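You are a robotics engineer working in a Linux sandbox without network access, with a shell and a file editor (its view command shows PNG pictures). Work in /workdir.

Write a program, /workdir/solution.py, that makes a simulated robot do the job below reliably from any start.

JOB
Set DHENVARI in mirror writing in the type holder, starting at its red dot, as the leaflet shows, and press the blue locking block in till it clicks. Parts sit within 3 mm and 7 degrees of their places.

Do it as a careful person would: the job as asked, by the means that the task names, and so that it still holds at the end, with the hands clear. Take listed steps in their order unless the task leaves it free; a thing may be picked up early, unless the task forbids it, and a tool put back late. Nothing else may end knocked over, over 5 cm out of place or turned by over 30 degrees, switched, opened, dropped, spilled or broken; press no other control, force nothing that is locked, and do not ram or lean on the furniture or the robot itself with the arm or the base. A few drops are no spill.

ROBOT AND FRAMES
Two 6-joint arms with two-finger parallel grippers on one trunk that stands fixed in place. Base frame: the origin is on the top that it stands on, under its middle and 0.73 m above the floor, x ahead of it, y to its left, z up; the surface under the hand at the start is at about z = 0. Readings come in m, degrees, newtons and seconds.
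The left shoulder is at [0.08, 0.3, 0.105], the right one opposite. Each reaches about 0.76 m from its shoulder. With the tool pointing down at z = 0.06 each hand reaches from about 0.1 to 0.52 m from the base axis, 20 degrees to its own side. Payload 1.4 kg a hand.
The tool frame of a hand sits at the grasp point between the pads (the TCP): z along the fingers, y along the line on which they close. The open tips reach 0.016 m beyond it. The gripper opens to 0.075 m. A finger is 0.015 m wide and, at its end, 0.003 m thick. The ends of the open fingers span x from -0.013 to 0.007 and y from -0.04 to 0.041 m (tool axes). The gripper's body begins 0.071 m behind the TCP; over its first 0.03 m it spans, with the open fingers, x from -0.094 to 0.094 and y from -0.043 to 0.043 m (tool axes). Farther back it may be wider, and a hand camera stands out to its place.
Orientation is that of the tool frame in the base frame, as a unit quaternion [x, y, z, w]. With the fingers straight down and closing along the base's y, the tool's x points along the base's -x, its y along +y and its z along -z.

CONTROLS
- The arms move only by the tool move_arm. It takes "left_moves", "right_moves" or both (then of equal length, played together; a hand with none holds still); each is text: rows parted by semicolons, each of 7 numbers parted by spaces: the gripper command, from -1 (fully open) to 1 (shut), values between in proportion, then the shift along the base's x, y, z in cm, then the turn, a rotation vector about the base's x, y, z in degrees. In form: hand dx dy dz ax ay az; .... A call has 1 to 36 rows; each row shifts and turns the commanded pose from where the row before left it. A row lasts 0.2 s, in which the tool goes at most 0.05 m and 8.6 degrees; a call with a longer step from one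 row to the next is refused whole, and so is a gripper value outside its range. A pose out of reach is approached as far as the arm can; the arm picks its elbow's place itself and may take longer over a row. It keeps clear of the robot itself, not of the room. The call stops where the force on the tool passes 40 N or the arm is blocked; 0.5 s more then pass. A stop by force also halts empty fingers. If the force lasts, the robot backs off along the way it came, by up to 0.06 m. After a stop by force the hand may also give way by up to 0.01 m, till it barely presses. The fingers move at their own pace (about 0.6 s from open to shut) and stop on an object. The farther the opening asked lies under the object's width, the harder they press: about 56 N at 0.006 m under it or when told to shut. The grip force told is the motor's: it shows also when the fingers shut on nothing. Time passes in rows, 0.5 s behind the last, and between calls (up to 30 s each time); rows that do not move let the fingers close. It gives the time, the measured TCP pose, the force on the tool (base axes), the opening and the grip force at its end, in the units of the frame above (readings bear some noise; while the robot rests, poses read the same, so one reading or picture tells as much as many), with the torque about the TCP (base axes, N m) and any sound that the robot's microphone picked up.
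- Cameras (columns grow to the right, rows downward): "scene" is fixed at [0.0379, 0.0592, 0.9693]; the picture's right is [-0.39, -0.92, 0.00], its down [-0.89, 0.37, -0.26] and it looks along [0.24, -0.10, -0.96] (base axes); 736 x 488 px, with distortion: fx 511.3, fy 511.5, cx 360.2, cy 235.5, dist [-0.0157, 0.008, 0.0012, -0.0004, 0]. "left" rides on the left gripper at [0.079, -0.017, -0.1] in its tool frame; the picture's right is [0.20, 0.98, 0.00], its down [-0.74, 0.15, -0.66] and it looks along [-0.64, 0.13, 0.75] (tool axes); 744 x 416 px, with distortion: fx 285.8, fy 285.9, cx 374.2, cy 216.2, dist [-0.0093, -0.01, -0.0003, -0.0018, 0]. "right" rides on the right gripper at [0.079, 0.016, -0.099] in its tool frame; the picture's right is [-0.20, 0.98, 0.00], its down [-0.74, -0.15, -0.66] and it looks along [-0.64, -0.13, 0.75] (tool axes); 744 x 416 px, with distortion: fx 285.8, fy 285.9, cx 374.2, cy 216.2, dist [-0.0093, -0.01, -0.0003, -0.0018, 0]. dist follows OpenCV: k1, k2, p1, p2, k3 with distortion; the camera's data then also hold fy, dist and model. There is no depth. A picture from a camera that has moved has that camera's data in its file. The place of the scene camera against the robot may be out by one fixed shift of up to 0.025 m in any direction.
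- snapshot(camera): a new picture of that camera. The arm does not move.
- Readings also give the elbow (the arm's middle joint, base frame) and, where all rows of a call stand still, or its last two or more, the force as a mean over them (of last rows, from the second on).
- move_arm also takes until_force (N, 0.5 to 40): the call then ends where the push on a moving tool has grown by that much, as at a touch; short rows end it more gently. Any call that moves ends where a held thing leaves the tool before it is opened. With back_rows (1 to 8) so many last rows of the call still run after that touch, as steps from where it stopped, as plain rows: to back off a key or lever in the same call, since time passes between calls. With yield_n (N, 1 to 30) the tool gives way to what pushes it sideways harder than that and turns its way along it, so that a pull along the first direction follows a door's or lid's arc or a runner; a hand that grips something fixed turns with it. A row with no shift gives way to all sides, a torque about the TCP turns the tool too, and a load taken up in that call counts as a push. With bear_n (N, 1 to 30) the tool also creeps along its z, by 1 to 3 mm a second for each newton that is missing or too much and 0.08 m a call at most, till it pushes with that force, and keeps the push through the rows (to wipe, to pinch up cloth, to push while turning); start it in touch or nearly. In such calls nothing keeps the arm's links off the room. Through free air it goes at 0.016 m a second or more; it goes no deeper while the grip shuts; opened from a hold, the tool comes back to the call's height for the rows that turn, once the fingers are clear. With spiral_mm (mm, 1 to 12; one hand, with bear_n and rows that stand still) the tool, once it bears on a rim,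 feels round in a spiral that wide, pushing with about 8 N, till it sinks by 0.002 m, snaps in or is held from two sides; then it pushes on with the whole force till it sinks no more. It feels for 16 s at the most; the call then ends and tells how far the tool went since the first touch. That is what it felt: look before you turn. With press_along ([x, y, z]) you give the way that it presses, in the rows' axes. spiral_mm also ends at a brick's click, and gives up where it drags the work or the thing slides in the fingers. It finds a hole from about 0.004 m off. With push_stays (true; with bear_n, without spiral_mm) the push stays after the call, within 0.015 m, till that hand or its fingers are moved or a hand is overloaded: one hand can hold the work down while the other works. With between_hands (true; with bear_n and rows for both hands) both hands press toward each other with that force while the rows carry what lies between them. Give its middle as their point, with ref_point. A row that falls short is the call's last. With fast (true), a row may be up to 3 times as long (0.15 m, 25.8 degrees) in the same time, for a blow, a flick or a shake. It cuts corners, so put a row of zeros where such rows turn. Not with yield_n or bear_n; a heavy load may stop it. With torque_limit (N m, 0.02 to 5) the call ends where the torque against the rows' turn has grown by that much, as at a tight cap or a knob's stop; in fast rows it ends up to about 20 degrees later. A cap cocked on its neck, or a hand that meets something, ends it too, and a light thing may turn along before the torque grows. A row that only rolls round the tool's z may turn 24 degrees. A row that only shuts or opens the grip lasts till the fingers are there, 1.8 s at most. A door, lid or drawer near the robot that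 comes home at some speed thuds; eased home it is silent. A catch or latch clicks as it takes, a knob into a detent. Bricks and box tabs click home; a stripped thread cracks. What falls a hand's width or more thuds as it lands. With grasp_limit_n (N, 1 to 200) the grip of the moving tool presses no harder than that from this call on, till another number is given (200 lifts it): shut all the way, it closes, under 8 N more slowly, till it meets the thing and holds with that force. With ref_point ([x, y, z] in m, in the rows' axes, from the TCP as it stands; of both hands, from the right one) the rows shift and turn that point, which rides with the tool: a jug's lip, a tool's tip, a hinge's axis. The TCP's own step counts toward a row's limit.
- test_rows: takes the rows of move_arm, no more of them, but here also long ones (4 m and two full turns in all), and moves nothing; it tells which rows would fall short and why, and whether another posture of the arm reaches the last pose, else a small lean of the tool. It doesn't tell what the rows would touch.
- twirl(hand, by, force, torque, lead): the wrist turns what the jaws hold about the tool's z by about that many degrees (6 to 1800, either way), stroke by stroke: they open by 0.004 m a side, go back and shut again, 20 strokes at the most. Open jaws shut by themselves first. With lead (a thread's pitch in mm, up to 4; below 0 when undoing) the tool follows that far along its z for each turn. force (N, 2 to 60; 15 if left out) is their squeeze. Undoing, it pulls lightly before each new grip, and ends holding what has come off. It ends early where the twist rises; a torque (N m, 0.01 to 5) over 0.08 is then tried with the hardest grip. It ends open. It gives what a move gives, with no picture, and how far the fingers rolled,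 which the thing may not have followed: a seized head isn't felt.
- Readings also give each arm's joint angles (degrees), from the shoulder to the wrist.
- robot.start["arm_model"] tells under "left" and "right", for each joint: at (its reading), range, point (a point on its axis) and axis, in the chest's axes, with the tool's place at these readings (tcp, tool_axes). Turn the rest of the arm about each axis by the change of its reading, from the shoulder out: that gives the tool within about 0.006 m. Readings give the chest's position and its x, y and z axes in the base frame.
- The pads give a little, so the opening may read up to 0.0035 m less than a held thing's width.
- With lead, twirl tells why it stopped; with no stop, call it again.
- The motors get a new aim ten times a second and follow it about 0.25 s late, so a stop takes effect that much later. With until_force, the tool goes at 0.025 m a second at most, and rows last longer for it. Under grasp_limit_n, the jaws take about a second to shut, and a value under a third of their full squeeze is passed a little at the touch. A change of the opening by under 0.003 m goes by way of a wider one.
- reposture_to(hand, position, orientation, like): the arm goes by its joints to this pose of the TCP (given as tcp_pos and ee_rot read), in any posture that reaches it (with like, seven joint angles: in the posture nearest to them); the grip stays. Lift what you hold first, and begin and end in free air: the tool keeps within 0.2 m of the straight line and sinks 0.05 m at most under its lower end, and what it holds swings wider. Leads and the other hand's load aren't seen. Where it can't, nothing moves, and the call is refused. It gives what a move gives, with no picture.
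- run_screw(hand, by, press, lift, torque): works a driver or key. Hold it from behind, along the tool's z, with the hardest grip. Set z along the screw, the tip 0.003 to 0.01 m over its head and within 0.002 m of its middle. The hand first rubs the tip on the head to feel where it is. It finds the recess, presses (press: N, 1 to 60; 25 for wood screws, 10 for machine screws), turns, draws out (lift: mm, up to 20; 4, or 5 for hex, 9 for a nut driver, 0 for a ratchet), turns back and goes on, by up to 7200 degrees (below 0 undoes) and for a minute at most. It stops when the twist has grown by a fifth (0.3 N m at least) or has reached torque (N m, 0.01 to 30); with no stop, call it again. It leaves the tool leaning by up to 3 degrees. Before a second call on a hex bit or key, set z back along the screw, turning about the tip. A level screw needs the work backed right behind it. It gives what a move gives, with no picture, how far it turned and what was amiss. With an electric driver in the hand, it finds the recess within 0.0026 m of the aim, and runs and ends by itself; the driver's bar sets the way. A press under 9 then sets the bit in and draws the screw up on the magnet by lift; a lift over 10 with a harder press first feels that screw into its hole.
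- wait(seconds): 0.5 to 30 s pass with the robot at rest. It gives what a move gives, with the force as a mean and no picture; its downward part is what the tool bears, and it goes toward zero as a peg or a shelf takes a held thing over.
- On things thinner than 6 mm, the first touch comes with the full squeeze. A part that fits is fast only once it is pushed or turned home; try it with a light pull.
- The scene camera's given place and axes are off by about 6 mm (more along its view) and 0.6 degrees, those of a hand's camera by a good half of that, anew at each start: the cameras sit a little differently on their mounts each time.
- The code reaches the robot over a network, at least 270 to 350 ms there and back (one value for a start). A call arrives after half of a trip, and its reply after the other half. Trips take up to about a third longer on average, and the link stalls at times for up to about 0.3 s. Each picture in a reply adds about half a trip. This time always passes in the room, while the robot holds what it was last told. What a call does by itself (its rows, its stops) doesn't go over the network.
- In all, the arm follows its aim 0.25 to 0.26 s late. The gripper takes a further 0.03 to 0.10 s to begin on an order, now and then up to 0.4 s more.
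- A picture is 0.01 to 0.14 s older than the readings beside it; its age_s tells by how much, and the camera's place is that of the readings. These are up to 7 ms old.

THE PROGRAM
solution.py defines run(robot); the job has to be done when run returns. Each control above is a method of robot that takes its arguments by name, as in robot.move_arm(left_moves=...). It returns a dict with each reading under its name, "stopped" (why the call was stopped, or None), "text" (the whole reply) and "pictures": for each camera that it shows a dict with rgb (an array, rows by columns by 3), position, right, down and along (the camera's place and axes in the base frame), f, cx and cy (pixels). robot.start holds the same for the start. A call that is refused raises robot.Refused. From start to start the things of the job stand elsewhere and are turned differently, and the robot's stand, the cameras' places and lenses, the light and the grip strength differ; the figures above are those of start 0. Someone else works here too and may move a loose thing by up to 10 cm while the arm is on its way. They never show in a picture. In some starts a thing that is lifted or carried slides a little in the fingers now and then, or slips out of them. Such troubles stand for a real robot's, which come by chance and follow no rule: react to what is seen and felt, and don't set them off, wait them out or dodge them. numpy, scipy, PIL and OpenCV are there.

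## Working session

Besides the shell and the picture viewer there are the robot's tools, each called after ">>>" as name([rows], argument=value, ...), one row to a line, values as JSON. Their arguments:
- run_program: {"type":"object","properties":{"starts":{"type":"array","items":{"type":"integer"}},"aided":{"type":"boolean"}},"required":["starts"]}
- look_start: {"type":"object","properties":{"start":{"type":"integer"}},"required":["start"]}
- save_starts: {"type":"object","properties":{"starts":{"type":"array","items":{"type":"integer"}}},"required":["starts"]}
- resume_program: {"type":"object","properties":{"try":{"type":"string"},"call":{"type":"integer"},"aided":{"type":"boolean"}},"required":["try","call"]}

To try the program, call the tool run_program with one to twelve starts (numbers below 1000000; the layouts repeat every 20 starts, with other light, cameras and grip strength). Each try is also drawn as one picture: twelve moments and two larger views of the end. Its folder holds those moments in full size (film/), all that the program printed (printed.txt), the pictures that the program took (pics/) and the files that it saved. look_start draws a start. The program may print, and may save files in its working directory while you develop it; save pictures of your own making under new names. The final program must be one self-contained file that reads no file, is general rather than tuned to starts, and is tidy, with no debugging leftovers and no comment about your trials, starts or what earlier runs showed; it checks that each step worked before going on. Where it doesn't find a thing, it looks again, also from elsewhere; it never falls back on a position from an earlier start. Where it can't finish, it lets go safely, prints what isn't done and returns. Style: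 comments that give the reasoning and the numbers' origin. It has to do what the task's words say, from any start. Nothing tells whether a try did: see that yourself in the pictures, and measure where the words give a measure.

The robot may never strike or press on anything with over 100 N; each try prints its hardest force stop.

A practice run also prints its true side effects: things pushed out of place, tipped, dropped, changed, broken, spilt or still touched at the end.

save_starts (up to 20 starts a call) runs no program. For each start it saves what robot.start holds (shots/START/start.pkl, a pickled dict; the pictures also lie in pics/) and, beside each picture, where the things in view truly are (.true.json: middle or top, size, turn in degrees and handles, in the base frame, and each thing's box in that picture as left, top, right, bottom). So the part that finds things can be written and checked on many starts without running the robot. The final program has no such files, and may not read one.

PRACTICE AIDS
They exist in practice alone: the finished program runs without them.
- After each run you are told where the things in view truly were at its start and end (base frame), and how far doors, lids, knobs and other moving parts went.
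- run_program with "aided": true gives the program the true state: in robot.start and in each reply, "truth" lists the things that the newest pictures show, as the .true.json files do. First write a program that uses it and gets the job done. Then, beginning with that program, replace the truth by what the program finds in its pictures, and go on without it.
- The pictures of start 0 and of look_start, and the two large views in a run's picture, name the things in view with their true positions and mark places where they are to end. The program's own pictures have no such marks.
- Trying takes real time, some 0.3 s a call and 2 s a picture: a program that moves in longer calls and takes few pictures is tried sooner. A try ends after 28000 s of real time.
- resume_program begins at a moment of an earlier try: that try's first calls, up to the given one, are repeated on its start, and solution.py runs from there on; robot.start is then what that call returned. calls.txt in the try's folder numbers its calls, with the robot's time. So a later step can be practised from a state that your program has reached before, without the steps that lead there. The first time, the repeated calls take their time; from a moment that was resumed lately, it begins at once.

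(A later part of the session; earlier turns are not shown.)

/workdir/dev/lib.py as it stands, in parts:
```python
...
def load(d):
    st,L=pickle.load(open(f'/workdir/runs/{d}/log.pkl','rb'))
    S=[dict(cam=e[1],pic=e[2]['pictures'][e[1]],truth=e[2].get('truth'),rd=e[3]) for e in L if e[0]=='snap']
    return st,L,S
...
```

>>> run_program(starts=[20,21,22,23,25,26,28,29,33,34,35,38])

```text
start 20: the program ran to its end; ended at 691 s after 284 calls; force stops 0; side effects: none; picture: runs/010_start20/film.png
truly, at the start (base frame, m): letter d slug middle [0.362, 0.147, 0.024], turned 37.0 degrees; letter h slug middle [0.418, 0.313, 0.024], turned 100.0 degrees; letter e slug middle [0.194, 0.063, 0.01], turned 145.0 degrees; letter n slug middle [0.349, -0.223, 0.024], turned -136.0 degrees; letter v slug middle [0.227, 0.14, 0.024], turned -51.0 degrees; letter a slug middle [0.425, 0.227, 0.024], turned -21.0 degrees; letter r slug middle [0.384, -0.281, 0.024], turned -158.0 degrees; letter i slug middle [0.199, -0.129, 0.012], turned -27.0 degrees; locking block middle [0.329, -0.153, 0.023], turned 34.0 degrees; letter o slug middle [0.368, -0.19, 0.024], turned -90.0 degrees; letter s slug middle [0.288, -0.145, 0.024], turned -96.0 degrees; blue t-shirt middle [0.605, -0.392, 0.044]; orange polishing cloth middle [0.566, 0.451, 0.021]; type kit board middle [0.343, 0.005, 0.018], turned -90.0 degrees; type holder middle [0.348, 0.005, 0.023], turned -90.0 degrees; leaflet middle [0.609, -0.046, 0.133], turned -84.0 degrees
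truly, at the end (base frame, m): letter d slug middle [0.303, -0.052, 0.036], turned -90.0 degrees; letter h slug middle [0.303, -0.038, 0.036], turned -90.0 degrees; letter e slug middle [0.303, -0.024, 0.036], turned -90.0 degrees; letter n slug middle [0.303, -0.01, 0.036], turned -90.0 degrees; letter v slug middle [0.303, 0.005, 0.036], turned -90.0 degrees; letter a slug middle [0.303, 0.02, 0.036], turned -90.0 degrees; letter r slug middle [0.303, 0.035, 0.036], turned -90.0 degrees; letter i slug middle [0.303, 0.045, 0.036], turned -90.0 degrees; locking block middle [0.303, 0.06, 0.035], turned 90.0 degrees; orange polishing cloth middle [0.566, 0.451, 0.021]; letter o slug middle [0.368, -0.19, 0.024], turned -90.0 degrees; letter s slug middle [0.288, -0.145, 0.024], turned -96.0 degrees; blue t-shirt middle [0.605, -0.392, 0.044]
E: it does not show where it was
DHENVARI is set, and the block has clicked in.

start 21: the program ran to its end; ended at 685 s after 299 calls; force stops 0; side effects: none; picture: runs/010_start21/film.png
truly, at the start (base frame, m): letter d slug middle [0.258, 0.256, 0.024], turned -44.0 degrees; letter h slug middle [0.369, 0.345, 0.024], turned 40.0 degrees; letter e slug middle [0.222, 0.18, 0.024], turned -105.0 degrees; letter n slug middle [0.186, 0.093, 0.01], turned 94.0 degrees; letter v slug middle [0.445, -0.236, 0.024], turned 169.0 degrees; letter a slug middle [0.428, 0.207, 0.024], turned -15.0 degrees; letter r slug middle [0.403, -0.241, 0.024], turned 34.0 degrees; letter i slug middle [0.302, 0.299, 0.024], turned -70.0 degrees; locking block middle [0.242, -0.226, 0.023], turned 140.0 degrees; letter o slug middle [0.368, -0.19, 0.024], turned -90.0 degrees; letter s slug middle [0.288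, -0.145, 0.024], turned -96.0 degrees; blue t-shirt middle [0.605, -0.392, 0.044]; orange polishing cloth middle [0.566, 0.451, 0.021]; type kit board middle [0.343, 0.005, 0.018], turned -90.0 degrees; type holder middle [0.348, 0.005, 0.023], turned -90.0 degrees; leaflet middle [0.62, 0.051, 0.133], turned -88.0 degrees
truly, at the end (base frame, m): letter d slug middle [0.303, -0.052, 0.036], turned -90.0 degrees; letter h slug middle [0.303, -0.038, 0.036], turned -90.0 degrees; letter e slug middle [0.303, -0.024, 0.036], turned -90.0 degrees; letter n slug middle [0.303, -0.01, 0.036], turned -90.0 degrees; letter v slug middle [0.303, 0.005, 0.036], turned -90.0 degrees; letter a slug middle [0.303, 0.02, 0.036], turned -90.0 degrees; letter r slug middle [0.303, 0.035, 0.036], turned -90.0 degrees; letter i slug middle [0.303, 0.045, 0.036], turned 90.0 degrees; locking block middle [0.303, 0.06, 0.035], turned -90.0 degrees; letter o slug middle [0.368, -0.19, 0.024], turned -90.0 degrees; orange polishing cloth middle [0.566, 0.451, 0.021]; letter s slug middle [0.288, -0.145, 0.024], turned -96.0 degrees; blue t-shirt middle [0.605, -0.392, 0.044]
DHENVARI is set, and the block has clicked in.

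start 22: the program ran to its end; ended at 744 s after 314 calls; force stops 0; side effects: none; picture: runs/010_start22/film.png
truly, at the start (base frame, m): letter d slug middle [0.187, 0.341, 0.007], turned -15.0 degrees; letter h slug middle [0.379, 0.422, 0.024], turned -56.0 degrees; letter e slug middle [0.226, 0.201, 0.024], turned 92.0 degrees; letter n slug middle [0.258, -0.082, 0.024], turned 97.0 degrees; letter v slug middle [0.411, -0.169, 0.024], turned -7.0 degrees; letter a slug middle [0.244, 0.289, 0.024], turned 177.0 degrees; letter r slug middle [0.19, -0.173, 0.012], turned -12.0 degrees; letter i slug middle [0.224, -0.004, 0.024], turned -59.0 degrees; locking block middle [0.439, -0.033, 0.023], turned -86.0 degrees; type kit board middle [0.343, 0.105, 0.018], turned -90.0 degrees; blue t-shirt middle [0.605, -0.292, 0.044]; type holder middle [0.348, 0.105, 0.023], turned -90.0 degrees; letter o slug middle [0.368, -0.09, 0.024], turned -90.0 degrees; leaflet middle [0.622, 0.18, 0.133], turned -89.0 degrees; letter s slug middle [0.288, -0.045, 0.024], turned -96.0 degrees; orange polishing cloth middle [0.566, 0.551, 0.021]
truly, at the end (base frame, m): letter d slug middle [0.304, 0.047, 0.036], turned -90.0 degrees; letter h slug middle [0.303, 0.062, 0.036], turned 90.0 degrees; letter e slug middle [0.303, 0.076, 0.036], turned -90.0 degrees; letter n slug middle [0.303, 0.09, 0.036], turned 90.0 degrees; letter v slug middle [0.303, 0.105, 0.036], turned -90.0 degrees; letter a slug middle [0.303, 0.12, 0.036], turned -90.0 degrees; letter r slug middle [0.304, 0.134, 0.036], turned -90.0 degrees; letter i slug middle [0.303, 0.145, 0.036], turned 90.0 degrees; locking block middle [0.303, 0.16, 0.035], turned -89.0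 degrees; orange polishing cloth middle [0.566, 0.551, 0.021]; type holder middle [0.348, 0.105, 0.023], turned -90.0 degrees; type kit board middle [0.343, 0.105, 0.018], turned -90.0 degrees; blue t-shirt middle [0.605, -0.292, 0.044]; letter o slug middle [0.368, -0.09, 0.024], turned -90.0 degrees; letter s slug middle [0.288, -0.045, 0.024], turned -96.0 degrees; leaflet middle [0.622, 0.18, 0.133], turned -89.0 degrees
DHENVARI is set, and the block has clicked in.

start 23: the program ran to its end; ended at 665 s after 295 calls; force stops 0; side effects: none; picture: runs/010_start23/film.png
truly, at the start (base frame, m): letter d slug middle [0.2, 0.144, 0.012], turned -49.0 degrees; letter h slug middle [0.424, 0.299, 0.024], turned 156.0 degrees; letter e slug middle [0.428, 0.254, 0.024], turned -108.0 degrees; letter n slug middle [0.192, 0.199, 0.012], turned 11.0 degrees; letter v slug middle [0.251, -0.065, 0.024], turned -102.0 degrees; letter a slug middle [0.399, 0.43, 0.024], turned -35.0 degrees; letter r slug middle [0.257, -0.229, 0.024], turned 67.0 degrees; letter i slug middle [0.408, -0.053, 0.024], turned -178.0 degrees; locking block middle [0.181, -0.091, 0.01], turned -81.0 degrees; type kit board middle [0.343, 0.105, 0.018], turned -90.0 degrees; blue t-shirt middle [0.605, -0.292, 0.044]; type holder middle [0.348, 0.105, 0.023], turned -90.0 degrees; letter o slug middle [0.368, -0.09, 0.024], turned -90.0 degrees; letter s slug middle [0.288, -0.045, 0.024], turned -96.0 degrees; leaflet middle [0.609, 0.082, 0.133], turned -91.0 degrees; orange polishing cloth middle [0.566, 0.551, 0.021]
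truly, at the end (base frame, m): letter d slug middle [0.303, 0.047, 0.036], turned -90.0 degrees; letter h slug middle [0.303, 0.062, 0.036], turned 90.0 degrees; letter e slug middle [0.303, 0.076, 0.036], turned -90.0 degrees; letter n slug middle [0.303, 0.09, 0.036], turned -90.0 degrees; letter v slug middle [0.303, 0.105, 0.036], turned -90.0 degrees; letter a slug middle [0.303, 0.12, 0.036], turned -90.0 degrees; letter r slug middle [0.303, 0.135, 0.036], turned -90.0 degrees; letter i slug middle [0.303, 0.145, 0.036], turned 90.0 degrees; locking block middle [0.303, 0.16, 0.035], turned 90.0 degrees; orange polishing cloth middle [0.566, 0.551, 0.021]; type holder middle [0.348, 0.105, 0.023], turned -90.0 degrees; blue t-shirt middle [0.605, -0.292, 0.044]; type kit board middle [0.343, 0.105, 0.018], turned -90.0 degrees; letter o slug middle [0.368, -0.09, 0.024], turned -90.0 degrees; letter s slug middle [0.288, -0.045, 0.024], turned -96.0 degrees
DHENVARI is set, and the block has clicked in.

start 25: the program ran to its end; ended at 1281 s after 512 calls; force stops 0; side effects: none; picture: runs/010_start25/film.png
truly, at the start (base frame, m): letter d slug middle [0.248, 0.432, 0.024], turned 27.0 degrees; letter h slug middle [0.254, 0.38, 0.024], turned -56.0 degrees; letter e slug middle [0.408, 0.333, 0.024], turned 27.0 degrees; letter n slug middle [0.441, 0.27, 0.024], turned -99.0 degrees; letter v slug middle [0.289, -0.13, 0.024], turned 12.0 degrees; letter a slug middle [0.326, 0.434, 0.024], turned 16.0 degrees; letter r slug middle [0.391, -0.004, 0.024], turned -46.0 degrees; letter i slug middle [0.224, 0.129, 0.024], turned 54.0 degrees; locking block middle [0.293, -0.199, 0.023], turned -139.0 degrees; blue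 t-shirt middle [0.605, -0.242, 0.044]; letter o slug middle [0.368, -0.04, 0.024], turned -90.0 degrees; letter s slug middle [0.288, 0.005, 0.024], turned -96.0 degrees; type holder middle [0.348, 0.155, 0.023], turned -90.0 degrees; orange polishing cloth middle [0.566, 0.601, 0.021]; type kit board middle [0.343, 0.155, 0.018], turned -90.0 degrees
truly, at the end (base frame, m): letter d slug middle [0.303, 0.097, 0.036], turned -90.0 degrees; letter h slug middle [0.303, 0.112, 0.036], turned -90.0 degrees; letter e slug middle [0.303, 0.126, 0.036], turned -90.0 degrees; letter n slug middle [0.303, 0.14, 0.036], turned 90.0 degrees; letter v slug middle [0.303, 0.155, 0.036], turned -90.0 degrees; letter a slug middle [0.303, 0.17, 0.036], turned -90.0 degrees; letter r slug middle [0.303, 0.185, 0.036], turned -90.0 degrees; letter i slug middle [0.304, 0.195, 0.036], turned -90.0 degrees; locking block middle [0.303, 0.21, 0.035], turned 90.0 degrees; orange polishing cloth middle [0.566, 0.601, 0.021]; type holder middle [0.348, 0.155, 0.023], turned -90.0 degrees; type kit board middle [0.343, 0.155, 0.018], turned -90.0 degrees; leaflet middle [0.597, 0.224, 0.133], turned -88.0 degrees; blue t-shirt middle [0.605, -0.242, 0.044]; letter o slug middle [0.368, -0.04, 0.024], turned -90.0 degrees
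V: the left arm was stopped: stopped in row 9 (left hand): the held thing left the tool; the commanded pose is now the measured one
A: the left arm was stopped: stopped in row 10 (left hand): the held thing left the tool; the commanded pose is now the measured one
A: the left arm was stopped: stopped in row 9 (left hand): the held thing left the tool; the commanded pose is now the measured one
DHENVARI is set, and the block has clicked in.

start 26: the program ran to its end; ended at 1054 s after 431 calls; force stops 0; side effects: none; picture: runs/010_start26/film.png
truly, at the start (base frame, m): letter d slug middle [0.217, 0.294, 0.024], turned 34.0 degrees; letter h slug middle [0.181, 0.103, 0.01], turned 66.0 degrees; letter e slug middle [0.382, 0.318, 0.024], turned -88.0 degrees; letter n slug middle [0.42, -0.145, 0.024], turned 39.0 degrees; letter v slug middle [0.19, 0.006, 0.012], turned 37.0 degrees; letter a slug middle [0.27, 0.22, 0.024], turned 24.0 degrees; letter r slug middle [0.255, -0.276, 0.024], turned -25.0 degrees; letter i slug middle [0.179, -0.059, 0.004], turned -21.0 degrees; locking block middle [0.415, -0.318, 0.023], turned -1.0 degrees; letter o slug middle [0.368, -0.19, 0.024], turned -90.0 degrees; letter s slug middle [0.288, -0.145, 0.024], turned -96.0 degrees; blue t-shirt middle [0.605, -0.392, 0.044]; orange polishing cloth middle [0.566, 0.451, 0.021]; type kit board middle [0.343, 0.005, 0.018], turned -90.0 degrees; type holder middle [0.348, 0.005, 0.023], turned -90.0 degrees; leaflet middle [0.622, 0.03, 0.133], turned -86.0 degrees
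truly, at the end (base frame, m): letter d slug middle [0.303, -0.053, 0.036], turned -90.0 degrees; letter h slug middle [0.303, -0.038, 0.036], turned -90.0 degrees; letter e slug middle [0.303, -0.024, 0.036], turned -90.0 degrees; letter n slug middle [0.303, -0.01, 0.036], turned 90.0 degrees; letter v slug middle [0.303, 0.005, 0.036], turned -90.0 degrees; letter a slug middle [0.303, 0.02, 0.036], turned -90.0 degrees; letter r slug middle [0.303, 0.035, 0.036], turned -90.0 degrees; letter i slug middle [0.303, 0.045, 0.036], turned 90.0 degrees; locking block middle [0.303, 0.06, 0.035], turned 91.0 degrees; letter o slug middle [0.368, -0.19, 0.024], turned -90.0 degrees; orange polishing cloth middle [0.566, 0.451, 0.021]; blue t-shirt middle [0.605, -0.392, 0.044]; letter s slug middle [0.288, -0.145, 0.024], turned -96.0 degrees
H: the left arm was stopped: stopped in row 8 (left hand): the held thing left the tool; the commanded pose is now the measured one
E: it does not show where it was
R: the right arm was stopped: stopped in row 8 (right hand): the held thing left the tool; the commanded pose is now the measured one
DHENVARI is set, and the block has clicked in.

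start 28: the program ran to its end; ended at 687 s after 297 calls; force stops 0; side effects: none; picture: runs/010_start28/film.png
truly, at the start (base frame, m): letter d slug middle [0.344, 0.372, 0.024], turned -73.0 degrees; letter e slug middle [0.224, 0.01, 0.024], turned -6.0 degrees; letter n slug middle [0.352, -0.116, 0.024], turned -45.0 degrees; letter v slug middle [0.397, -0.183, 0.024], turned -72.0 degrees; letter a slug middle [0.336, 0.476, 0.024], turned 4.0 degrees; letter r slug middle [0.397, -0.148, 0.024], turned -121.0 degrees; letter i slug middle [0.259, 0.405, 0.024], turned -17.0 degrees; locking block middle [0.297, -0.159, 0.023], turned 165.0 degrees; type kit board middle [0.343, 0.155, 0.018], turned -90.0 degrees; type holder middle [0.348, 0.155, 0.023], turned -90.0 degrees; leaflet middle [0.602, 0.231, 0.133], turned -91.0 degrees; blue t-shirt middle [0.605, -0.242, 0.044]; letter o slug middle [0.368, -0.04, 0.024], turned -90.0 degrees; letter s slug middle [0.288, 0.005, 0.024], turned -96.0 degrees; orange polishing cloth middle [0.566, 0.601, 0.021]
truly, at the end (base frame, m): letter d slug middle [0.303, 0.097, 0.036], turned -90.0 degrees; letter h slug middle [0.303, 0.112, 0.036], turned 90.0 degrees; letter e slug middle [0.303, 0.126, 0.036], turned -90.0 degrees; letter n slug middle [0.303, 0.14, 0.036], turned 90.0 degrees; letter v slug middle [0.303, 0.155, 0.036], turned -90.0 degrees; letter a slug middle [0.303, 0.17, 0.036], turned -90.0 degrees; letter r slug middle [0.303, 0.185, 0.036], turned -90.0 degrees; letter i slug middle [0.303, 0.195, 0.036], turned 90.0 degrees; locking block middle [0.303, 0.21, 0.035], turned 90.0 degrees; type holder middle [0.348, 0.155, 0.023], turned -90.0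 degrees; type kit board middle [0.343, 0.155, 0.018], turned -90.0 degrees; orange polishing cloth middle [0.566, 0.601, 0.021]; leaflet middle [0.602, 0.231, 0.133], turned -91.0 degrees; blue t-shirt middle [0.605, -0.242, 0.044]
A: the left arm was stopped: stopped in row 13 (left hand): the held thing left the tool; the commanded pose is now the measured one
R: the right arm was stopped: stopped in row 9 (right hand): the held thing left the tool; the commanded pose is now the measured one
DHENVARI is set, and the block has clicked in.

start 29: the program ran to its end; ended at 573 s after 268 calls; force stops 0; side effects: none; picture: runs/010_start29/film.png
truly, at the start (base frame, m): letter d slug middle [0.421, 0.174, 0.024], turned -37.0 degrees; letter h slug middle [0.358, 0.202, 0.024], turned -156.0 degrees; letter e slug middle [0.375, 0.296, 0.024], turned 24.0 degrees; letter n slug middle [0.22, 0.109, 0.024], turned -76.0 degrees; letter v slug middle [0.442, -0.133, 0.024], turned -34.0 degrees; letter a slug middle [0.199, 0.198, 0.012], turned 28.0 degrees; letter r slug middle [0.265, -0.323, 0.024], turned -148.0 degrees; letter i slug middle [0.235, 0.078, 0.024], turned -111.0 degrees; locking block middle [0.403, -0.187, 0.023], turned 178.0 degrees; letter o slug middle [0.368, -0.19, 0.024], turned -90.0 degrees; letter s slug middle [0.288, -0.145, 0.024], turned -96.0 degrees; blue t-shirt middle [0.605, -0.392, 0.044]; orange polishing cloth middle [0.566, 0.451, 0.021]; type kit board middle [0.343, 0.005, 0.018], turned -90.0 degrees; type holder middle [0.348, 0.005, 0.023], turned -90.0 degrees; leaflet middle [0.605, 0.026, 0.133], turned -85.0 degrees
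truly, at the end (base frame, m): letter d slug middle [0.303, -0.052, 0.036], turned -90.0 degrees; letter h slug middle [0.303, -0.038, 0.036], turned 90.0 degrees; letter e slug middle [0.303, -0.024, 0.036], turned -90.0 degrees; letter n slug middle [0.303, -0.01, 0.036], turned -90.0 degrees; letter v slug middle [0.303, 0.005, 0.036], turned -90.0 degrees; letter a slug middle [0.303, 0.02, 0.036], turned -90.0 degrees; letter r slug middle [0.303, 0.035, 0.036], turned -90.0 degrees; letter i slug middle [0.303, 0.045, 0.036], turned -90.0 degrees; locking block middle [0.303, 0.06, 0.035], turned -90.0 degrees; letter o slug middle [0.368, -0.19, 0.024], turned -90.0 degrees; orange polishing cloth middle [0.566, 0.451, 0.021]; letter s slug middle [0.288, -0.145, 0.024], turned -96.0 degrees; blue t-shirt middle [0.605, -0.392, 0.044]
DHENVARI is set, and the block has clicked in.

start 33: the program ran to its end; ended at 576 s after 266 calls; force stops 0; side effects: none; picture: runs/010_start33/film.png
truly, at the start (base frame, m): letter d slug middle [0.165, 0.109, 0.024], turned 176.0 degrees; letter h slug middle [0.228, 0.202, 0.024], turned 47.0 degrees; letter e slug middle [0.183, -0.165, 0.024], turned -60.0 degrees; letter n slug middle [0.182, -0.129, 0.024], turned -13.0 degrees; letter v slug middle [0.187, 0.041, 0.024], turned -156.0 degrees; letter a slug middle [0.339, 0.265, 0.024], turned -147.0 degrees; letter r slug middle [0.369, -0.236, 0.024], turned 82.0 degrees; letter i slug middle [0.384, 0.14, 0.024], turned 110.0 degrees; locking block middle [0.268, -0.36, 0.023], turned -168.0 degrees; letter o slug middle [0.318, -0.24, 0.024], turned -90.0 degrees; orange polishing cloth middle [0.516, 0.401, 0.021]; letter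 s slug middle [0.238, -0.195, 0.024], turned -96.0 degrees; blue t-shirt middle [0.555, -0.442, 0.044]; leaflet middle [0.573, 0.087, 0.133], turned -92.0 degrees; type kit board middle [0.293, -0.045, 0.018], turned -90.0 degrees; type holder middle [0.298, -0.045, 0.023], turned -90.0 degrees
truly, at the end (base frame, m): letter d slug middle [0.253, -0.103, 0.036], turned -90.0 degrees; letter h slug middle [0.253, -0.088, 0.036], turned -90.0 degrees; letter e slug middle [0.253, -0.074, 0.036], turned -90.0 degrees; letter n slug middle [0.253, -0.06, 0.036], turned 90.0 degrees; letter v slug middle [0.253, -0.045, 0.036], turned -90.0 degrees; letter a slug middle [0.253, -0.03, 0.036], turned -90.0 degrees; letter r slug middle [0.253, -0.015, 0.036], turned -90.0 degrees; letter i slug middle [0.253, -0.005, 0.036], turned 90.0 degrees; locking block middle [0.253, 0.01, 0.035], turned -90.0 degrees; letter o slug middle [0.318, -0.24, 0.024], turned -90.0 degrees; orange polishing cloth middle [0.516, 0.401, 0.021]; letter s slug middle [0.238, -0.195, 0.024], turned -96.0 degrees; blue t-shirt middle [0.555, -0.442, 0.044]; type holder middle [0.298, -0.045, 0.023], turned -90.0 degrees; type kit board middle [0.293, -0.045, 0.018], turned -90.0 degrees
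DHENVARI is set, and the block has clicked in.

start 34: the program ran to its end; ended at 617 s after 278 calls; force stops 0; side effects: none; picture: runs/010_start34/film.png
truly, at the start (base frame, m): letter d slug middle [0.352, 0.319, 0.024], turned -147.0 degrees; letter h slug middle [0.254, 0.175, 0.024], turned -103.0 degrees; letter e slug middle [0.429, -0.137, 0.024], turned -13.0 degrees; letter n slug middle [0.219, -0.174, 0.024], turned -7.0 degrees; letter v slug middle [0.399, -0.237, 0.024], turned -168.0 degrees; letter a slug middle [0.192, 0.109, 0.012], turned 180.0 degrees; letter r slug middle [0.437, -0.182, 0.024], turned -123.0 degrees; letter i slug middle [0.255, 0.286, 0.024], turned -30.0 degrees; locking block middle [0.395, -0.307, 0.023], turned 7.0 degrees; letter o slug middle [0.368, -0.19, 0.024], turned -90.0 degrees; letter s slug middle [0.288, -0.145, 0.024], turned -96.0 degrees; blue t-shirt middle [0.605, -0.392, 0.044]; orange polishing cloth middle [0.566, 0.451, 0.021]; type kit board middle [0.343, 0.005, 0.018], turned -90.0 degrees; leaflet middle [0.619, 0.065, 0.133], turned -93.0 degrees; type holder middle [0.348, 0.005, 0.023], turned -90.0 degrees
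truly, at the end (base frame, m): letter d slug middle [0.303, -0.053, 0.036], turned -90.0 degrees; letter h slug middle [0.303, -0.038, 0.036], turned 90.0 degrees; letter e slug middle [0.303, -0.024, 0.036], turned -90.0 degrees; letter n slug middle [0.303, -0.01, 0.036], turned 90.0 degrees; letter v slug middle [0.303, 0.005, 0.036], turned -90.0 degrees; letter a slug middle [0.303, 0.02, 0.036], turned -90.0 degrees; letter r slug middle [0.303, 0.035, 0.036], turned -90.0 degrees; letter i slug middle [0.303, 0.045, 0.036], turned -90.0 degrees; locking block middle [0.303, 0.06, 0.035], turned 90.0 degrees; letter o slug middle [0.368, -0.19, 0.024], turned -90.0 degrees; orange polishing cloth middle [0.566, 0.451, 0.021]; letter s slug middle [0.288, -0.145, 0.024], turned -96.0 degrees; blue t-shirt middle [0.605, -0.392, 0.044]
D: it does not show where it was
DHENVARI is set, and the block has clicked in.

start 35: the program ran to its end; ended at 626 s after 279 calls; force stops 0; side effects: none; picture: runs/010_start35/film.png
truly, at the start (base frame, m): letter d slug middle [0.307, 0.069, 0.024], turned -137.0 degrees; letter h slug middle [0.242, 0.168, 0.024], turned -17.0 degrees; letter e slug middle [0.269, 0.224, 0.024], turned -124.0 degrees; letter n slug middle [0.357, -0.364, 0.024], turned 177.0 degrees; letter v slug middle [0.227, -0.312, 0.024], turned -85.0 degrees; letter a slug middle [0.435, 0.274, 0.024], turned 161.0 degrees; letter r slug middle [0.402, -0.263, 0.024], turned 22.0 degrees; letter i slug middle [0.225, -0.004, 0.024], turned 121.0 degrees; locking block middle [0.422, -0.169, 0.023], turned -149.0 degrees; letter o slug middle [0.368, -0.24, 0.024], turned -90.0 degrees; letter s slug middle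 [0.288, -0.195, 0.024], turned -96.0 degrees; orange polishing cloth middle [0.566, 0.401, 0.021]; blue t-shirt middle [0.605, -0.442, 0.044]; type kit board middle [0.343, -0.045, 0.018], turned -90.0 degrees; type holder middle [0.348, -0.045, 0.023], turned -90.0 degrees; leaflet middle [0.608, -0.028, 0.133], turned -90.0 degrees
truly, at the end (base frame, m): letter d slug middle [0.303, -0.102, 0.036], turned -90.0 degrees; letter h slug middle [0.303, -0.088, 0.036], turned -90.0 degrees; letter e slug middle [0.303, -0.074, 0.036], turned -90.0 degrees; letter n slug middle [0.303, -0.06, 0.036], turned -90.0 degrees; letter v slug middle [0.303, -0.045, 0.036], turned -90.0 degrees; letter a slug middle [0.303, -0.03, 0.036], turned -90.0 degrees; letter r slug middle [0.303, -0.015, 0.036], turned -90.0 degrees; letter i slug middle [0.303, -0.005, 0.036], turned 90.0 degrees; locking block middle [0.303, 0.01, 0.035], turned -90.0 degrees; letter o slug middle [0.368, -0.24, 0.024], turned -90.0 degrees; letter s slug middle [0.288, -0.195, 0.024], turned -96.0 degrees; orange polishing cloth middle [0.566, 0.401, 0.021]; blue t-shirt middle [0.605, -0.442, 0.044]; type holder middle [0.348, -0.045, 0.023], turned -90.0 degrees; type kit board middle [0.343, -0.045, 0.018], turned -90.0 degrees
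I: it does not show where it was
DHENVARI is set, and the block has clicked in.

start 38: the program ran to its end; ended at 699 s after 317 calls; force stops 0; side effects: none; picture: runs/010_start38/film.png
truly, at the start (base frame, m): letter d slug middle [0.217, 0.162, 0.024], turned -42.0 degrees; letter h slug middle [0.337, 0.376, 0.024], turned -179.0 degrees; letter e slug middle [0.394, 0.362, 0.024], turned -171.0 degrees; letter n slug middle [0.22, -0.022, 0.024], turned 1.0 degrees; letter v slug middle [0.224, -0.128, 0.024], turned 61.0 degrees; letter a slug middle [0.337, 0.208, 0.024], turned 141.0 degrees; letter r slug middle [0.431, -0.251, 0.024], turned 12.0 degrees; letter i slug middle [0.258, 0.271, 0.024], turned 156.0 degrees; locking block middle [0.243, -0.191, 0.023], turned 177.0 degrees; letter o slug middle [0.368, -0.14, 0.024], turned -90.0 degrees; blue t-shirt middle [0.605, -0.342, 0.044]; letter s slug middle [0.288, -0.095, 0.024], turned -96.0 degrees; type kit board middle [0.343, 0.055, 0.018], turned -90.0 degrees; type holder middle [0.348, 0.055, 0.023], turned -90.0 degrees; orange polishing cloth middle [0.566, 0.501, 0.021]; leaflet middle [0.622, 0.1, 0.133], turned -87.0 degrees
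truly, at the end (base frame, m): letter d slug middle [0.303, -0.002, 0.036], turned -90.0 degrees; letter h slug middle [0.303, 0.012, 0.036], turned 90.0 degrees; letter e slug middle [0.303, 0.026, 0.036], turned -90.0 degrees; letter n slug middle [0.303, 0.04, 0.036], turned -90.0 degrees; letter v slug middle [0.303, 0.055, 0.036], turned -90.0 degrees; letter a slug middle [0.303, 0.07, 0.036], turned -90.0 degrees; letter r slug middle [0.303, 0.085, 0.036], turned -90.0 degrees; letter i slug middle [0.303, 0.096, 0.036], turned 90.0 degrees; locking block middle [0.303, 0.11, 0.035], turned -91.0 degrees; orange polishing cloth middle [0.566, 0.501, 0.021]; letter o slug middle [0.368, -0.14, 0.024], turned -90.0 degrees; blue t-shirt middle [0.605, -0.342, 0.044]; letter s slug middle [0.288, -0.095, 0.024], turned -96.0 degrees; type holder middle [0.348, 0.055, 0.023], turned -90.0 degrees; type kit board middle [0.343, 0.055, 0.018], turned -90.0 degrees
DHENVARI is set, and the block has clicked in.
```

View /workdir/runs/010_start25/film.png

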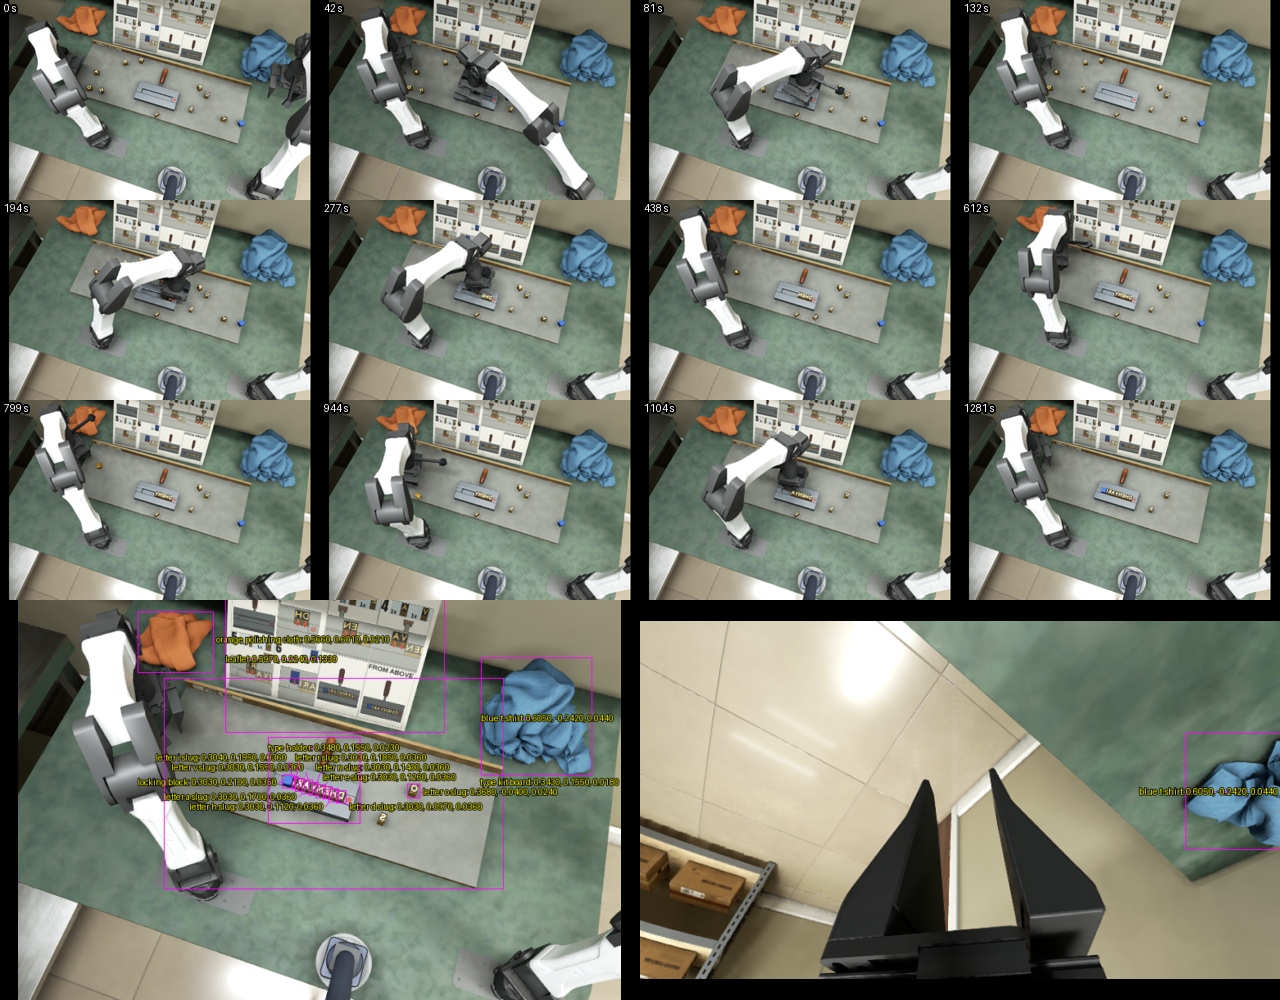

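```bash
cd /workdir
cp -r /tmp/src010 dev/src010; for s in 25 26 28; do echo == $s; grep -E "PLAN|SETBACK|examined|read |CHECK|gripped|left the tool|cpu" runs/010_start$s/log.txt | cut -c1-210; done
```

```text
== 25
64| PLAN D left 1 0. 0.034 0.02 1 None
70| gripped D 0.02 0.0199 [19.9]
82| PLAN H left 1 0. 0.034 0.02 1 None
88| gripped H 0.02 0.02 [20.]
100| PLAN E left 1 0. 0.034 0.02 1 None
108| gripped E 0.02 0.0201 [20.1]
120| PLAN N left 1 -27. 0.034 0.02 1 None
128| gripped N 0.02 0.0198 [19.8]
140| PLAN V left 1 14. 0.034 0.02 1 None
146| gripped V 0.02 0.0203 [20.3]
147| play left 34 t 317.2 tcp [ -10.3 -276.4   96.8] off [ -11.4 -284.9   -1.1    5.1   -3.2  106.9] F [-1.2, 3.2, -1.5] op 0. stopped in row 9 (left hand): the held thing left the tool; the commanded pose is n
147| SETBACK V the left arm was stopped: stopped in row 9 (left hand): the held thing left the tool; the commanded pose is now the measured one
160| examined ? [  -9.9 -286.7   19. ] (array([14., 20., 24.]), array([  -8.3, -286.7,   19. ]), array([-1.,  0.,  0.]), [0.74, 0.82, 0.67, 0.81])
160| read V [ 1. -0.  0.] [-1.  0.  0.]
160| PLAN V right 1 0. 0.034 0.02 1 (array([ -65., -150.,   12.]), 150, 0)
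166| gripped V 0.02 0.02 [20.]
172| PLAN V right 1 41. 0.034 0.02 1 (array([ -65., -100.,   12.]), 60, -42)
180| gripped V 0.02 0.02 [20.]
186| PLAN V left 1 0. 0.034 0.02 1 None
193| gripped V 0.02 0.0201 [20.1]
205| PLAN A left 1 0. 0.034 0.02 1 None
211| gripped A 0.02 0.0202 [20.2]
212| play left 14 t 496.2 tcp [ 38.  199.3  95.9] off [ 37.  173.   -0.3   3.8  -3.6  72.6] F [-4.9, 1.7, -3.9] op 0. stopped in row 10 (left hand): the held thing left the tool; the commanded pose is now the m
212| SETBACK A the left arm was stopped: stopped in row 10 (left hand): the held thing left the tool; the commanded pose is now the measured one
224| examined ? [ 58.2 283.2  19. ] (array([14., 20., 24.]), array([ 59. , 283.2,  19. ]), array([-1.,  0.,  0.]), [0.57, 0.49, 0.68, 0.65])
224| read V [0.9 0.4 0. ] [1. 0. 0.]
238| examined ? [ 58.  283.3  19. ] (array([14., 20., 24.]), array([ 59.1, 283.4,  19. ]), array([-1.,  0.,  0.]), [0.58, 0.51, 0.7, 0.59])
238| read V [0.9 0.5 0. ] [1. 0. 0.]
260| examined ? [ 58.4 283.8  19. ] (array([14., 20., 24.]), array([ 59.1, 283.4,  19. ]), array([-1.,  0.,  0.]), [0.7, 0.51, 0.7, 0.65])
260| read V [0.9 0.5 0. ] [1. 0. 0.]
282| examined ? [ 58.3 283.2  19. ] (array([14., 20., 24.]), array([ 59.1, 283.3,  19. ]), array([-1.,  0.,  0.]), [0.58, 0.53, 0.69, 0.64])
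282| read V [0.9 0.5 0. ] [1. 0. 0.]
300| examined ? [ 58.4 283.   19. ] (array([14., 20., 24.]), array([ 59.1, 283.4,  19. ]), array([-1.,  0.,  0.]), [0.64, 0.51, 0.7, 0.66])
300| read V [0.9 0.5 0. ] [1. 0. 0.]
310| examined ? [ 58.6 282.8  19. ] (array([14., 20., 24.]), array([ 59. , 283.3,  19. ]), array([-1.,  0.,  0.]), [0.65, 0.54, 0.69, 0.66])
310| read V [0.9 0.5 0. ] [1. 0. 0.]
340| examined ? [ 58.4 282.7  19. ] (array([14., 20., 24.]), array([ 59.1, 283.2,  19. ]), array([-1.,  0.,  0.]), [0.6, 0.57, 0.68, 0.63])
340| read A [0.9 0.5 0. ] [-1.  0.  0.]
340| PLAN A left 1 0. 0.034 0.02 1 (array([ 25., 200.,  12.]), 120, 0)
346| gripped A 0.02 0.0198 [19.8]
352| PLAN A left 1 -41. 0.034 0.02 1 (array([-65., 250.,  12.]), 150, 42)
358| gripped A 0.02 0.0198 [19.8]
364| PLAN A left 1 0. 0.034 0.02 1 None
370| gripped A 0.02 0.0201 [20.1]
371| play left 13 t 918.9 tcp [-30.1 219.3  97.7] off [-31.2 199.8   1.9   2.2  -5.2  48.8] F [-0.3, 2.8, 1.1] op 0. stopped in row 9 (left hand): the held thing left the tool; the commanded pose is now the mea
371| SETBACK A the left arm was stopped: stopped in row 9 (left hand): the held thing left the tool; the commanded pose is now the measured one
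383| examined ? [-74.4 229.5  22. ] (array([14., 20., 24.]), array([-75.9, 230.3,  22. ]), array([0., 1., 0.]), [0.66, 0.63, 0.57, 0.69])
383| read A [-0.5 -0.9 -0. ] [ 0.  1. -0.]
383| PLAN A left 0 0. 0.03 0.016 1 (array([-65.,  50.,  12.]), 30, 0)
389| gripped A 0.016 0.0159 [15.9]
395| PLAN A left 0 41. 0.03 0.016 1 (array([-125.,  -50.,    0.]), 330, -42)
401| gripped A 0.016 0.016 [16.]
407| PLAN A left 1 14. 0.034 0.02 1 None
415| gripped A 0.02 0.0201 [20.1]
427| PLAN R left 1 -14. 0.034 0.02 1 None
435| gripped R 0.02 0.0199 [19.9]
447| PLAN I left 1 0. 0.034 0.02 1 None
453| gripped I 0.02 0.0199 [19.9]
474| examined block [ -10.6 -354.3   22.5] (array([18., 20., 21.]), array([ -10.2, -353.7,   22.5]), array([0., 0., 1.]), [0.74, 0.81, 0.79, 0.72])
474| read block [0. 0. 1.] [0. 0. 1.]
474| PLAN block right 0 0. 0.032 0.018 1 (array([ -20., -200.,   12.]), 0, 0)
480| gripped block 0.018 0.0183 [18.3]
486| PLAN block left 1 0. 0.034 0.02 1 None
497| gripped block 0.02 0.0202 [20.4 20.3 20. ]
511| CHECK ['D', 'H', 'E', 'N', 'V', 'A', 'R', 'I', 'block'] []
512| cpu 255.4546
== 26
65| PLAN D left 0 0. 0.029 0.015 1 (array([-65., 100.,  12.]), 60, 0)
72| gripped D 0.015 0.0146 [14.6]
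78| PLAN D right 1 0. 0.034 0.02 1 None
89| gripped D 0.02 0.02 [20.]
109| examined ? [-124.4  -62.9    4. ] (array([ 8., 20., 24.]), array([-124.1,  -64.2,    4. ]), array([-1.,  0.,  0.]), [0.68, 0.66, 0.52, 0.56])
109| read ? [-1.   0.3  0. ] [-1.  0.  0.]
118| examined ? [-120.1   99.3   10. ] (array([14., 20., 24.]), array([-120.7,   97.8,   10. ]), array([0., 1., 0.]), [0.7, 0.58, 0.48, 0.72])
118| read H [-0.9  0.4 -0. ] [ 0.  1. -0.]
118| PLAN H left 0 -41. 0.029 0.015 1 (array([-65., 100.,  12.]), 180, 42)
125| gripped H 0.015 0.0154 [15.4]
131| PLAN H left 1 0. 0.034 0.02 -1 None
137| gripped H 0.02 0.02 [20.]
138| play left 12 t 325.4 tcp [-50.5  81.4  97. ] off [-49.5 110.7   1.8  -0.7   4.7  -0. ] F [1.3, -3.0, 0.7] op 0. stopped in row 8 (left hand): the held thing left the tool; the commanded pose is now the mea
138| SETBACK H the left arm was stopped: stopped in row 8 (left hand): the held thing left the tool; the commanded pose is now the measured one
152| examined ? [-58.8 134.4  19. ] (array([14., 20., 24.]), array([-57.6, 134.3,  19. ]), array([-1.,  0.,  0.]), [0.47, 0.49, 0.8, 0.62])
152| read H [0.4 0.9 0. ] [1. 0. 0.]
152| PLAN H left 1 -41. 0.034 0.02 1 (array([ -65., -150.,   12.]), 180, 42)
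160| gripped H 0.02 0.0203 [20.3]
166| PLAN H right 1 0. 0.034 0.02 -1 None
175| gripped H 0.02 0.02 [20.]
191| PLAN E left 1 0. 0.034 0.02 -1 None
200| SETBACK E it does not show where it was
200| PLAN E left 1 -14. 0.034 0.02 1 None
206| gripped E 0.02 0.0198 [19.8]
218| PLAN N right 1 -14. 0.034 0.02 1 None
225| gripped N 0.02 0.0198 [19.8]
237| PLAN V left 1 0. 0.034 0.02 -1 None
244| gripped V 0.02 0.0201 [20.1]
258| PLAN A left 1 0. 0.034 0.02 -1 None
264| gripped A 0.02 0.0201 [20.1]
276| PLAN R right 0 0. 0.028 0.014 1 (array([ -65., -100.,   12.]), 30, 0)
285| gripped R 0.014 0.0139 [13.9]
291| PLAN R right 1 0. 0.034 0.02 -1 None
299| gripped R 0.02 0.0199 [19.9]
300| play right 24 t 702.5 tcp [-60.5 -95.7  96.2] off [ -59.6 -131.6    1.1    8.6    2.6 -145.2] F [2.5, 3.3, 1.8] op 0. stopped in row 8 (right hand): the held thing left the tool; the commanded pose is now 
300| SETBACK R the right arm was stopped: stopped in row 8 (right hand): the held thing left the tool; the commanded pose is now the measured one
312| examined ? [-124.7  -64.1    4. ] (array([ 8., 20., 24.]), array([-123.7,  -63.3,    4. ]), array([-1.,  0.,  0.]), [0.55, 0.67, 0.64, 0.56])
312| read I [-1.   0.3  0. ] [-1.  0.  0.]
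320| examined ? [ -60.4 -129.7   19. ] (array([14., 20., 24.]), array([ -60.7, -130.9,   19. ]), array([-1.,  0.,  0.]), [0.68, 0.68, 0.64, 0.74])
320| read R [-0.1 -1.  -0. ] [ 1.  0. -0.]
320| PLAN R right 1 -41. 0.034 0.02 1 (array([-65.,   0.,  12.]), 150, 42)
328| gripped R 0.02 0.0198 [19.8]
334| PLAN R right 1 -14. 0.034 0.02 1 None
340| gripped R 0.02 0.0199 [19.9]
352| PLAN I left 1 0. 0.034 0.02 1 (array([-65.,   0.,  12.]), 0, 0)
359| gripped I 0.02 0.0197 [19.7]
365| PLAN I right 1 -41. 0.034 0.02 1 (array([-65.,   0.,  12.]), 150, 42)
372| gripped I 0.02 0.0195 [19.5]
378| PLAN I left 1 0. 0.034 0.02 -1 None
385| gripped I 0.02 0.0198 [19.8]
408| examined block [ 112.  -323.1   22.5] (array([18., 20., 21.]), array([ 111.9, -323.6,   22.5]), array([0., 0., 1.]), [0.45, 0.74, 0.7, 0.76])
408| read block [0. 0. 1.] [0. 0. 1.]
408| PLAN block right 1 0. 0.034 0.02 -1 None
414| gripped block 0.02 0.0197 [19.7]
430| CHECK ['D', 'H', 'E', 'N', 'V', 'A', 'R', 'I', 'block'] []
431| cpu 197.2627
== 28
59| PLAN D left 1 0. 0.034 0.02 -1 None
66| gripped D 0.02 0.0199 [19.9]
80| PLAN H left 1 0. 0.034 0.02 -1 None
86| gripped H 0.02 0.0201 [20.1]
100| PLAN E left 1 0. 0.034 0.02 -1 None
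106| gripped E 0.02 0.0199 [19.9]
122| PLAN N right 1 -27. 0.034 0.02 1 None
129| gripped N 0.02 0.02 [20.]
141| PLAN V right 1 -27. 0.034 0.02 -1 None
147| gripped V 0.02 0.0202 [20.2]
159| PLAN A left 1 0. 0.034 0.02 -1 None
166| gripped A 0.02 0.0201 [20.1]
167| play left 16 t 367. tcp [ 44.1 121.1  97.3] off [45.2 94.5  1.4 -1.8  2.4 33.7] F [4.4, 1.7, -0.3] op 0. stopped in row 13 (left hand): the held thing left the tool; the commanded pose is now the measured 
167| SETBACK A the left arm was stopped: stopped in row 13 (left hand): the held thing left the tool; the commanded pose is now the measured one
181| examined ? [ 33.1 256.8  19. ] (array([14., 20., 24.]), array([ 33.2, 256.2,  19. ]), array([-1.,  0.,  0.]), [0.54, 0.74, 0.36, 0.43])
181| read A [-0.9  0.4  0. ] [1. 0. 0.]
181| PLAN A left 1 -41. 0.034 0.02 1 (array([-65.,  50.,  12.]), 210, 42)
187| gripped A 0.02 0.02 [20.]
193| PLAN A left 1 0. 0.028 0.02 -1 None
199| gripped A 0.02 0.0202 [20.2]
213| PLAN R right 1 -27. 0.034 0.02 -1 None
220| gripped R 0.02 0.0197 [19.7]
221| play right 18 t 501.2 tcp [ 105.4 -264.7   99. ] off [ 106.3 -298.8    4.4    1.7    4.8  -27.1] F [3.9, 2.3, 1.2] op 0. stopped in row 9 (right hand): the held thing left the tool; the commanded pose is n
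221| SETBACK R the right arm was stopped: stopped in row 9 (right hand): the held thing left the tool; the commanded pose is now the measured one
225| PLAN R right 1 -27. 0.034 0.02 -1 None
233| gripped R 0.02 0.02 [20.]
245| PLAN I left 1 0. 0.034 0.02 -1 None
252| gripped I 0.02 0.02 [20.]
275| examined block [  -6.  -314.1   22.5] (array([18., 20., 21.]), array([  -6.1, -313.7,   22.5]), array([0., 0., 1.]), [0.77, 0.8, 0.75, 0.77])
275| read block [0. 0. 1.] [0. 0. 1.]
275| PLAN block left 1 -27. 0.034 0.02 1 None
282| gripped block 0.02 0.0199 [19.9]
296| CHECK ['D', 'H', 'E', 'N', 'V', 'A', 'R', 'I', 'block'] []
297| cpu 77.7091
```

```bash
cd /workdir && python - <<'E'
import pickle
s,rec=pickle.load(open('runs/009_start2/rec.pkl','rb'))
for t in s['truth'][:2]: print(t)
E
cat dev/lk.py dev/ed.py; cat src/c_arm.py | sed -n 1,40p; df -h /workdir | tail -1; du -sh runs
```

```text
{'name': 'letter d slug', 'centre': [0.187, 0.341, 0.007], 'size': [0.015, 0.02, 0.024], 'yaw': -15.0, 'tilt': 90, 'foot_top_z': [0.0, 0.015]}
{'name': 'letter h slug', 'centre': [0.379, 0.422, 0.024], 'size': [0.015, 0.02, 0.024], 'yaw': -56.0, 'tilt': 0, 'foot_top_z': [0.012, 0.036]}
from lib import *
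import os
def log(*a): pass
def nm(t): return 'block' if 'block' in t['name'] else t['name'][7].upper()
KINDS=dict(SLUGS,block=BLOCK)
def looks(run):
    d=f'/workdir/runs/{run}';L=pickle.load(open(d+'/looks.pkl','rb'))
    files=sorted(f for f in glob.glob(d+'/pics/*.png') if not os.path.basename(f).startswith('000'))
    files.sort(key=lambda f:int(os.path.basename(f).split('_')[0]))
    for l in L: l['file']=files[l['k']];l['run']=run
    return L
def mkview(l,mask=True):
    v=View(dict(l['pic'],rgb=cv2.imread(l['file'])[:,:,::-1].copy()));v.pose=Pose(l['p'],l['R'])
    if mask:
        for h in gripper_hulls(l['opening']): v.hide(Pose(*l['tool']).apply(h),2)
    return v
def truth(l,name):
    return next((t for t in l['truth'] or [] if ('slug' in t['name'] or 'block' in t['name']) and nm(t)==name),None)
def drawpart(im,v,kind,pose,col=(255,0,255),k=1):
    for q in pose.apply(corners(kind.size-kind.relief*UP)-kind.relief/2*UP): cv2.circle(im,tuple(np.round((v.project(q)+.5)*k-.5).astype(int)),2,col,-1)
    for cn in cv2.findContours((kind.ink>0.5).astype(np.uint8),cv2.RETR_LIST,cv2.CHAIN_APPROX_NONE)[0]:
        q=np.c_[(cn[::8,0]-140)*0.1*MM,np.full(len(cn[::8]),12*MM)]
        for u in v.project(pose.apply(q)): cv2.circle(im,tuple(np.round((u+.5)*k-.5).astype(int)),1,col,-1)
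def zoom(v,c,draw,txt,k=4,n=80,mask=False):
    uv=v.project(c);x0,y0=int(uv[0]-n/2),int(uv[1]-n/2)
    x0=np.clip(x0,0,744-n);y0=np.clip(y0,0,416-n)
    w=v.at(v.pose);w.middle=v.middle-(x0,y0);w.rgb=v.rgb[y0:y0+n,x0:x0+n]
    im=cv2.resize(bgr(w),None,fx=k,fy=k,interpolation=cv2.INTER_CUBIC)
    im=(255*(im/255.)**0.65).astype(np.uint8)
    if mask: cv2.drawContours(im,cv2.findContours(cv2.resize(v.free[y0:y0+n,x0:x0+n],None,fx=k,fy=k).round().astype(np.uint8),cv2.RETR_LIST,cv2.CHAIN_APPROX_NONE)[0],-1,(0,255,0),1)
    if draw: draw(im,w,k)
    cv2.putText(im,txt,(2,14),0,0.5,(255,255,255),1);return im
def edit(p,*pairs):
    p='/workdir/src/'+p;s=open(p).read()
    for a,b in pairs:
        assert s.count(a)==1,(p,a,s.count(a))
        s=s.replace(a,b)
    open(p,'w').write(s)
def between(p,a,b,new):
    p='/workdir/src/'+p;s=open(p).read();assert s.count(a)==1,(a,s.count(a));i=s.index(a);j=s.index(b,i) if b else len(s)
    open(p,'w').write(s[:i]+new+s[j:])


# ------------------------------------------------------------------------------- arm model
JOINTS = [0, 1, 3, 4, 5, 6]            # the third entry of the robot's lists is no joint
LINK_MASSES = np.array([1.2, 1.0, 0.45, 0.4, 0.8])   # rough; only the sag's shape rests on them
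# What is not known of an arm, as slices of one vector, and how large it may be (data sheet).
OFFSETS, SAG, BASE, MOUNT = slice(0, 6), slice(6, 12), slice(12, 18), slice(18, 24)
ERROR_SIZES = np.r_[np.array([1, 1, 1, 2.5, 1.5, 2.5]) * DEG, np.array([0.01, 0.15, 0.2, 0.8, 0.8, 0.01]) * DEG,
                    np.array([15, 15, 5]) * MM, np.array([0.25, 0.4, 1.5]) * DEG, [3.5 * MM] * 3, [0.35 * DEG] * 3]
# What one picture's camera pose may differ from the calibrated model (play in the gears).
PLAY = np.diag(np.r_[[0.6 * MM] * 3, [0.2 * DEG] * 3] ** 2)


class ArmModel:
    """Kinematics of one arm, both as the motors read it and as calibrated against the kit."""

    def __init__(self, start, hand):
        model = start["arm_model"][hand]
        chest = Pose(start["chest position"], np.array(start["chest axes"]).T)
        axes = np.array(model["axis"])[JOINTS] @ chest.R.T
        # The arms mirror each other; here every joint counts as the right arm's does.
        signs = np.sign(axes[range(6), [2, 1, 1, 1, 0, 2]]) * (1, 1, 1, 1, -1, -1)
        self.axes = axes * (signs / norm(axes))[:, None]
        self.points = chest.apply(np.array(model["point"])[JOINTS])
        self.rest = np.radians(model["at"])[JOINTS] * signs
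        self.range = np.sort(np.radians(model["range"])[JOINTS] * signs[:, None])
        self.tool = chest * Pose(model["tcp"], Rotation.from_matrix(np.array(model["tool_axes"]).T).as_matrix())
        # Where the last two axes meet, in tool axes.
        self.centre = self.tool.inverse().apply(self.points[5] + self.axes[5] * ((self.points[4] - self.points[5]) @ self.axes[5]))
        self.mount = self.tool.inverse() * View(start["pictures"][hand]).pose
        self.base = Pose()                # first guess of the robot's frame in the kit's frame
        self.errors = np.zeros(len(ERROR_SIZES))
        self.covariance = np.diag(ERROR_SIZES ** 2)
        self.sightings = []               # (joint angles, camera pose, information, pull)
        self.mount_sighting = (np.zeros((6, 6)), np.zeros(6))

    def chain(self, q):
        """The tool's pose, and each joint's axis and point, in the robot's frame."""
        R, p = np.eye(3), np.zeros(3)
        axes, points = np.empty((6, 3)), np.empty((6, 3))
/dev/vda        252G  4.1G   78G   5% /
2.2G	runs
```

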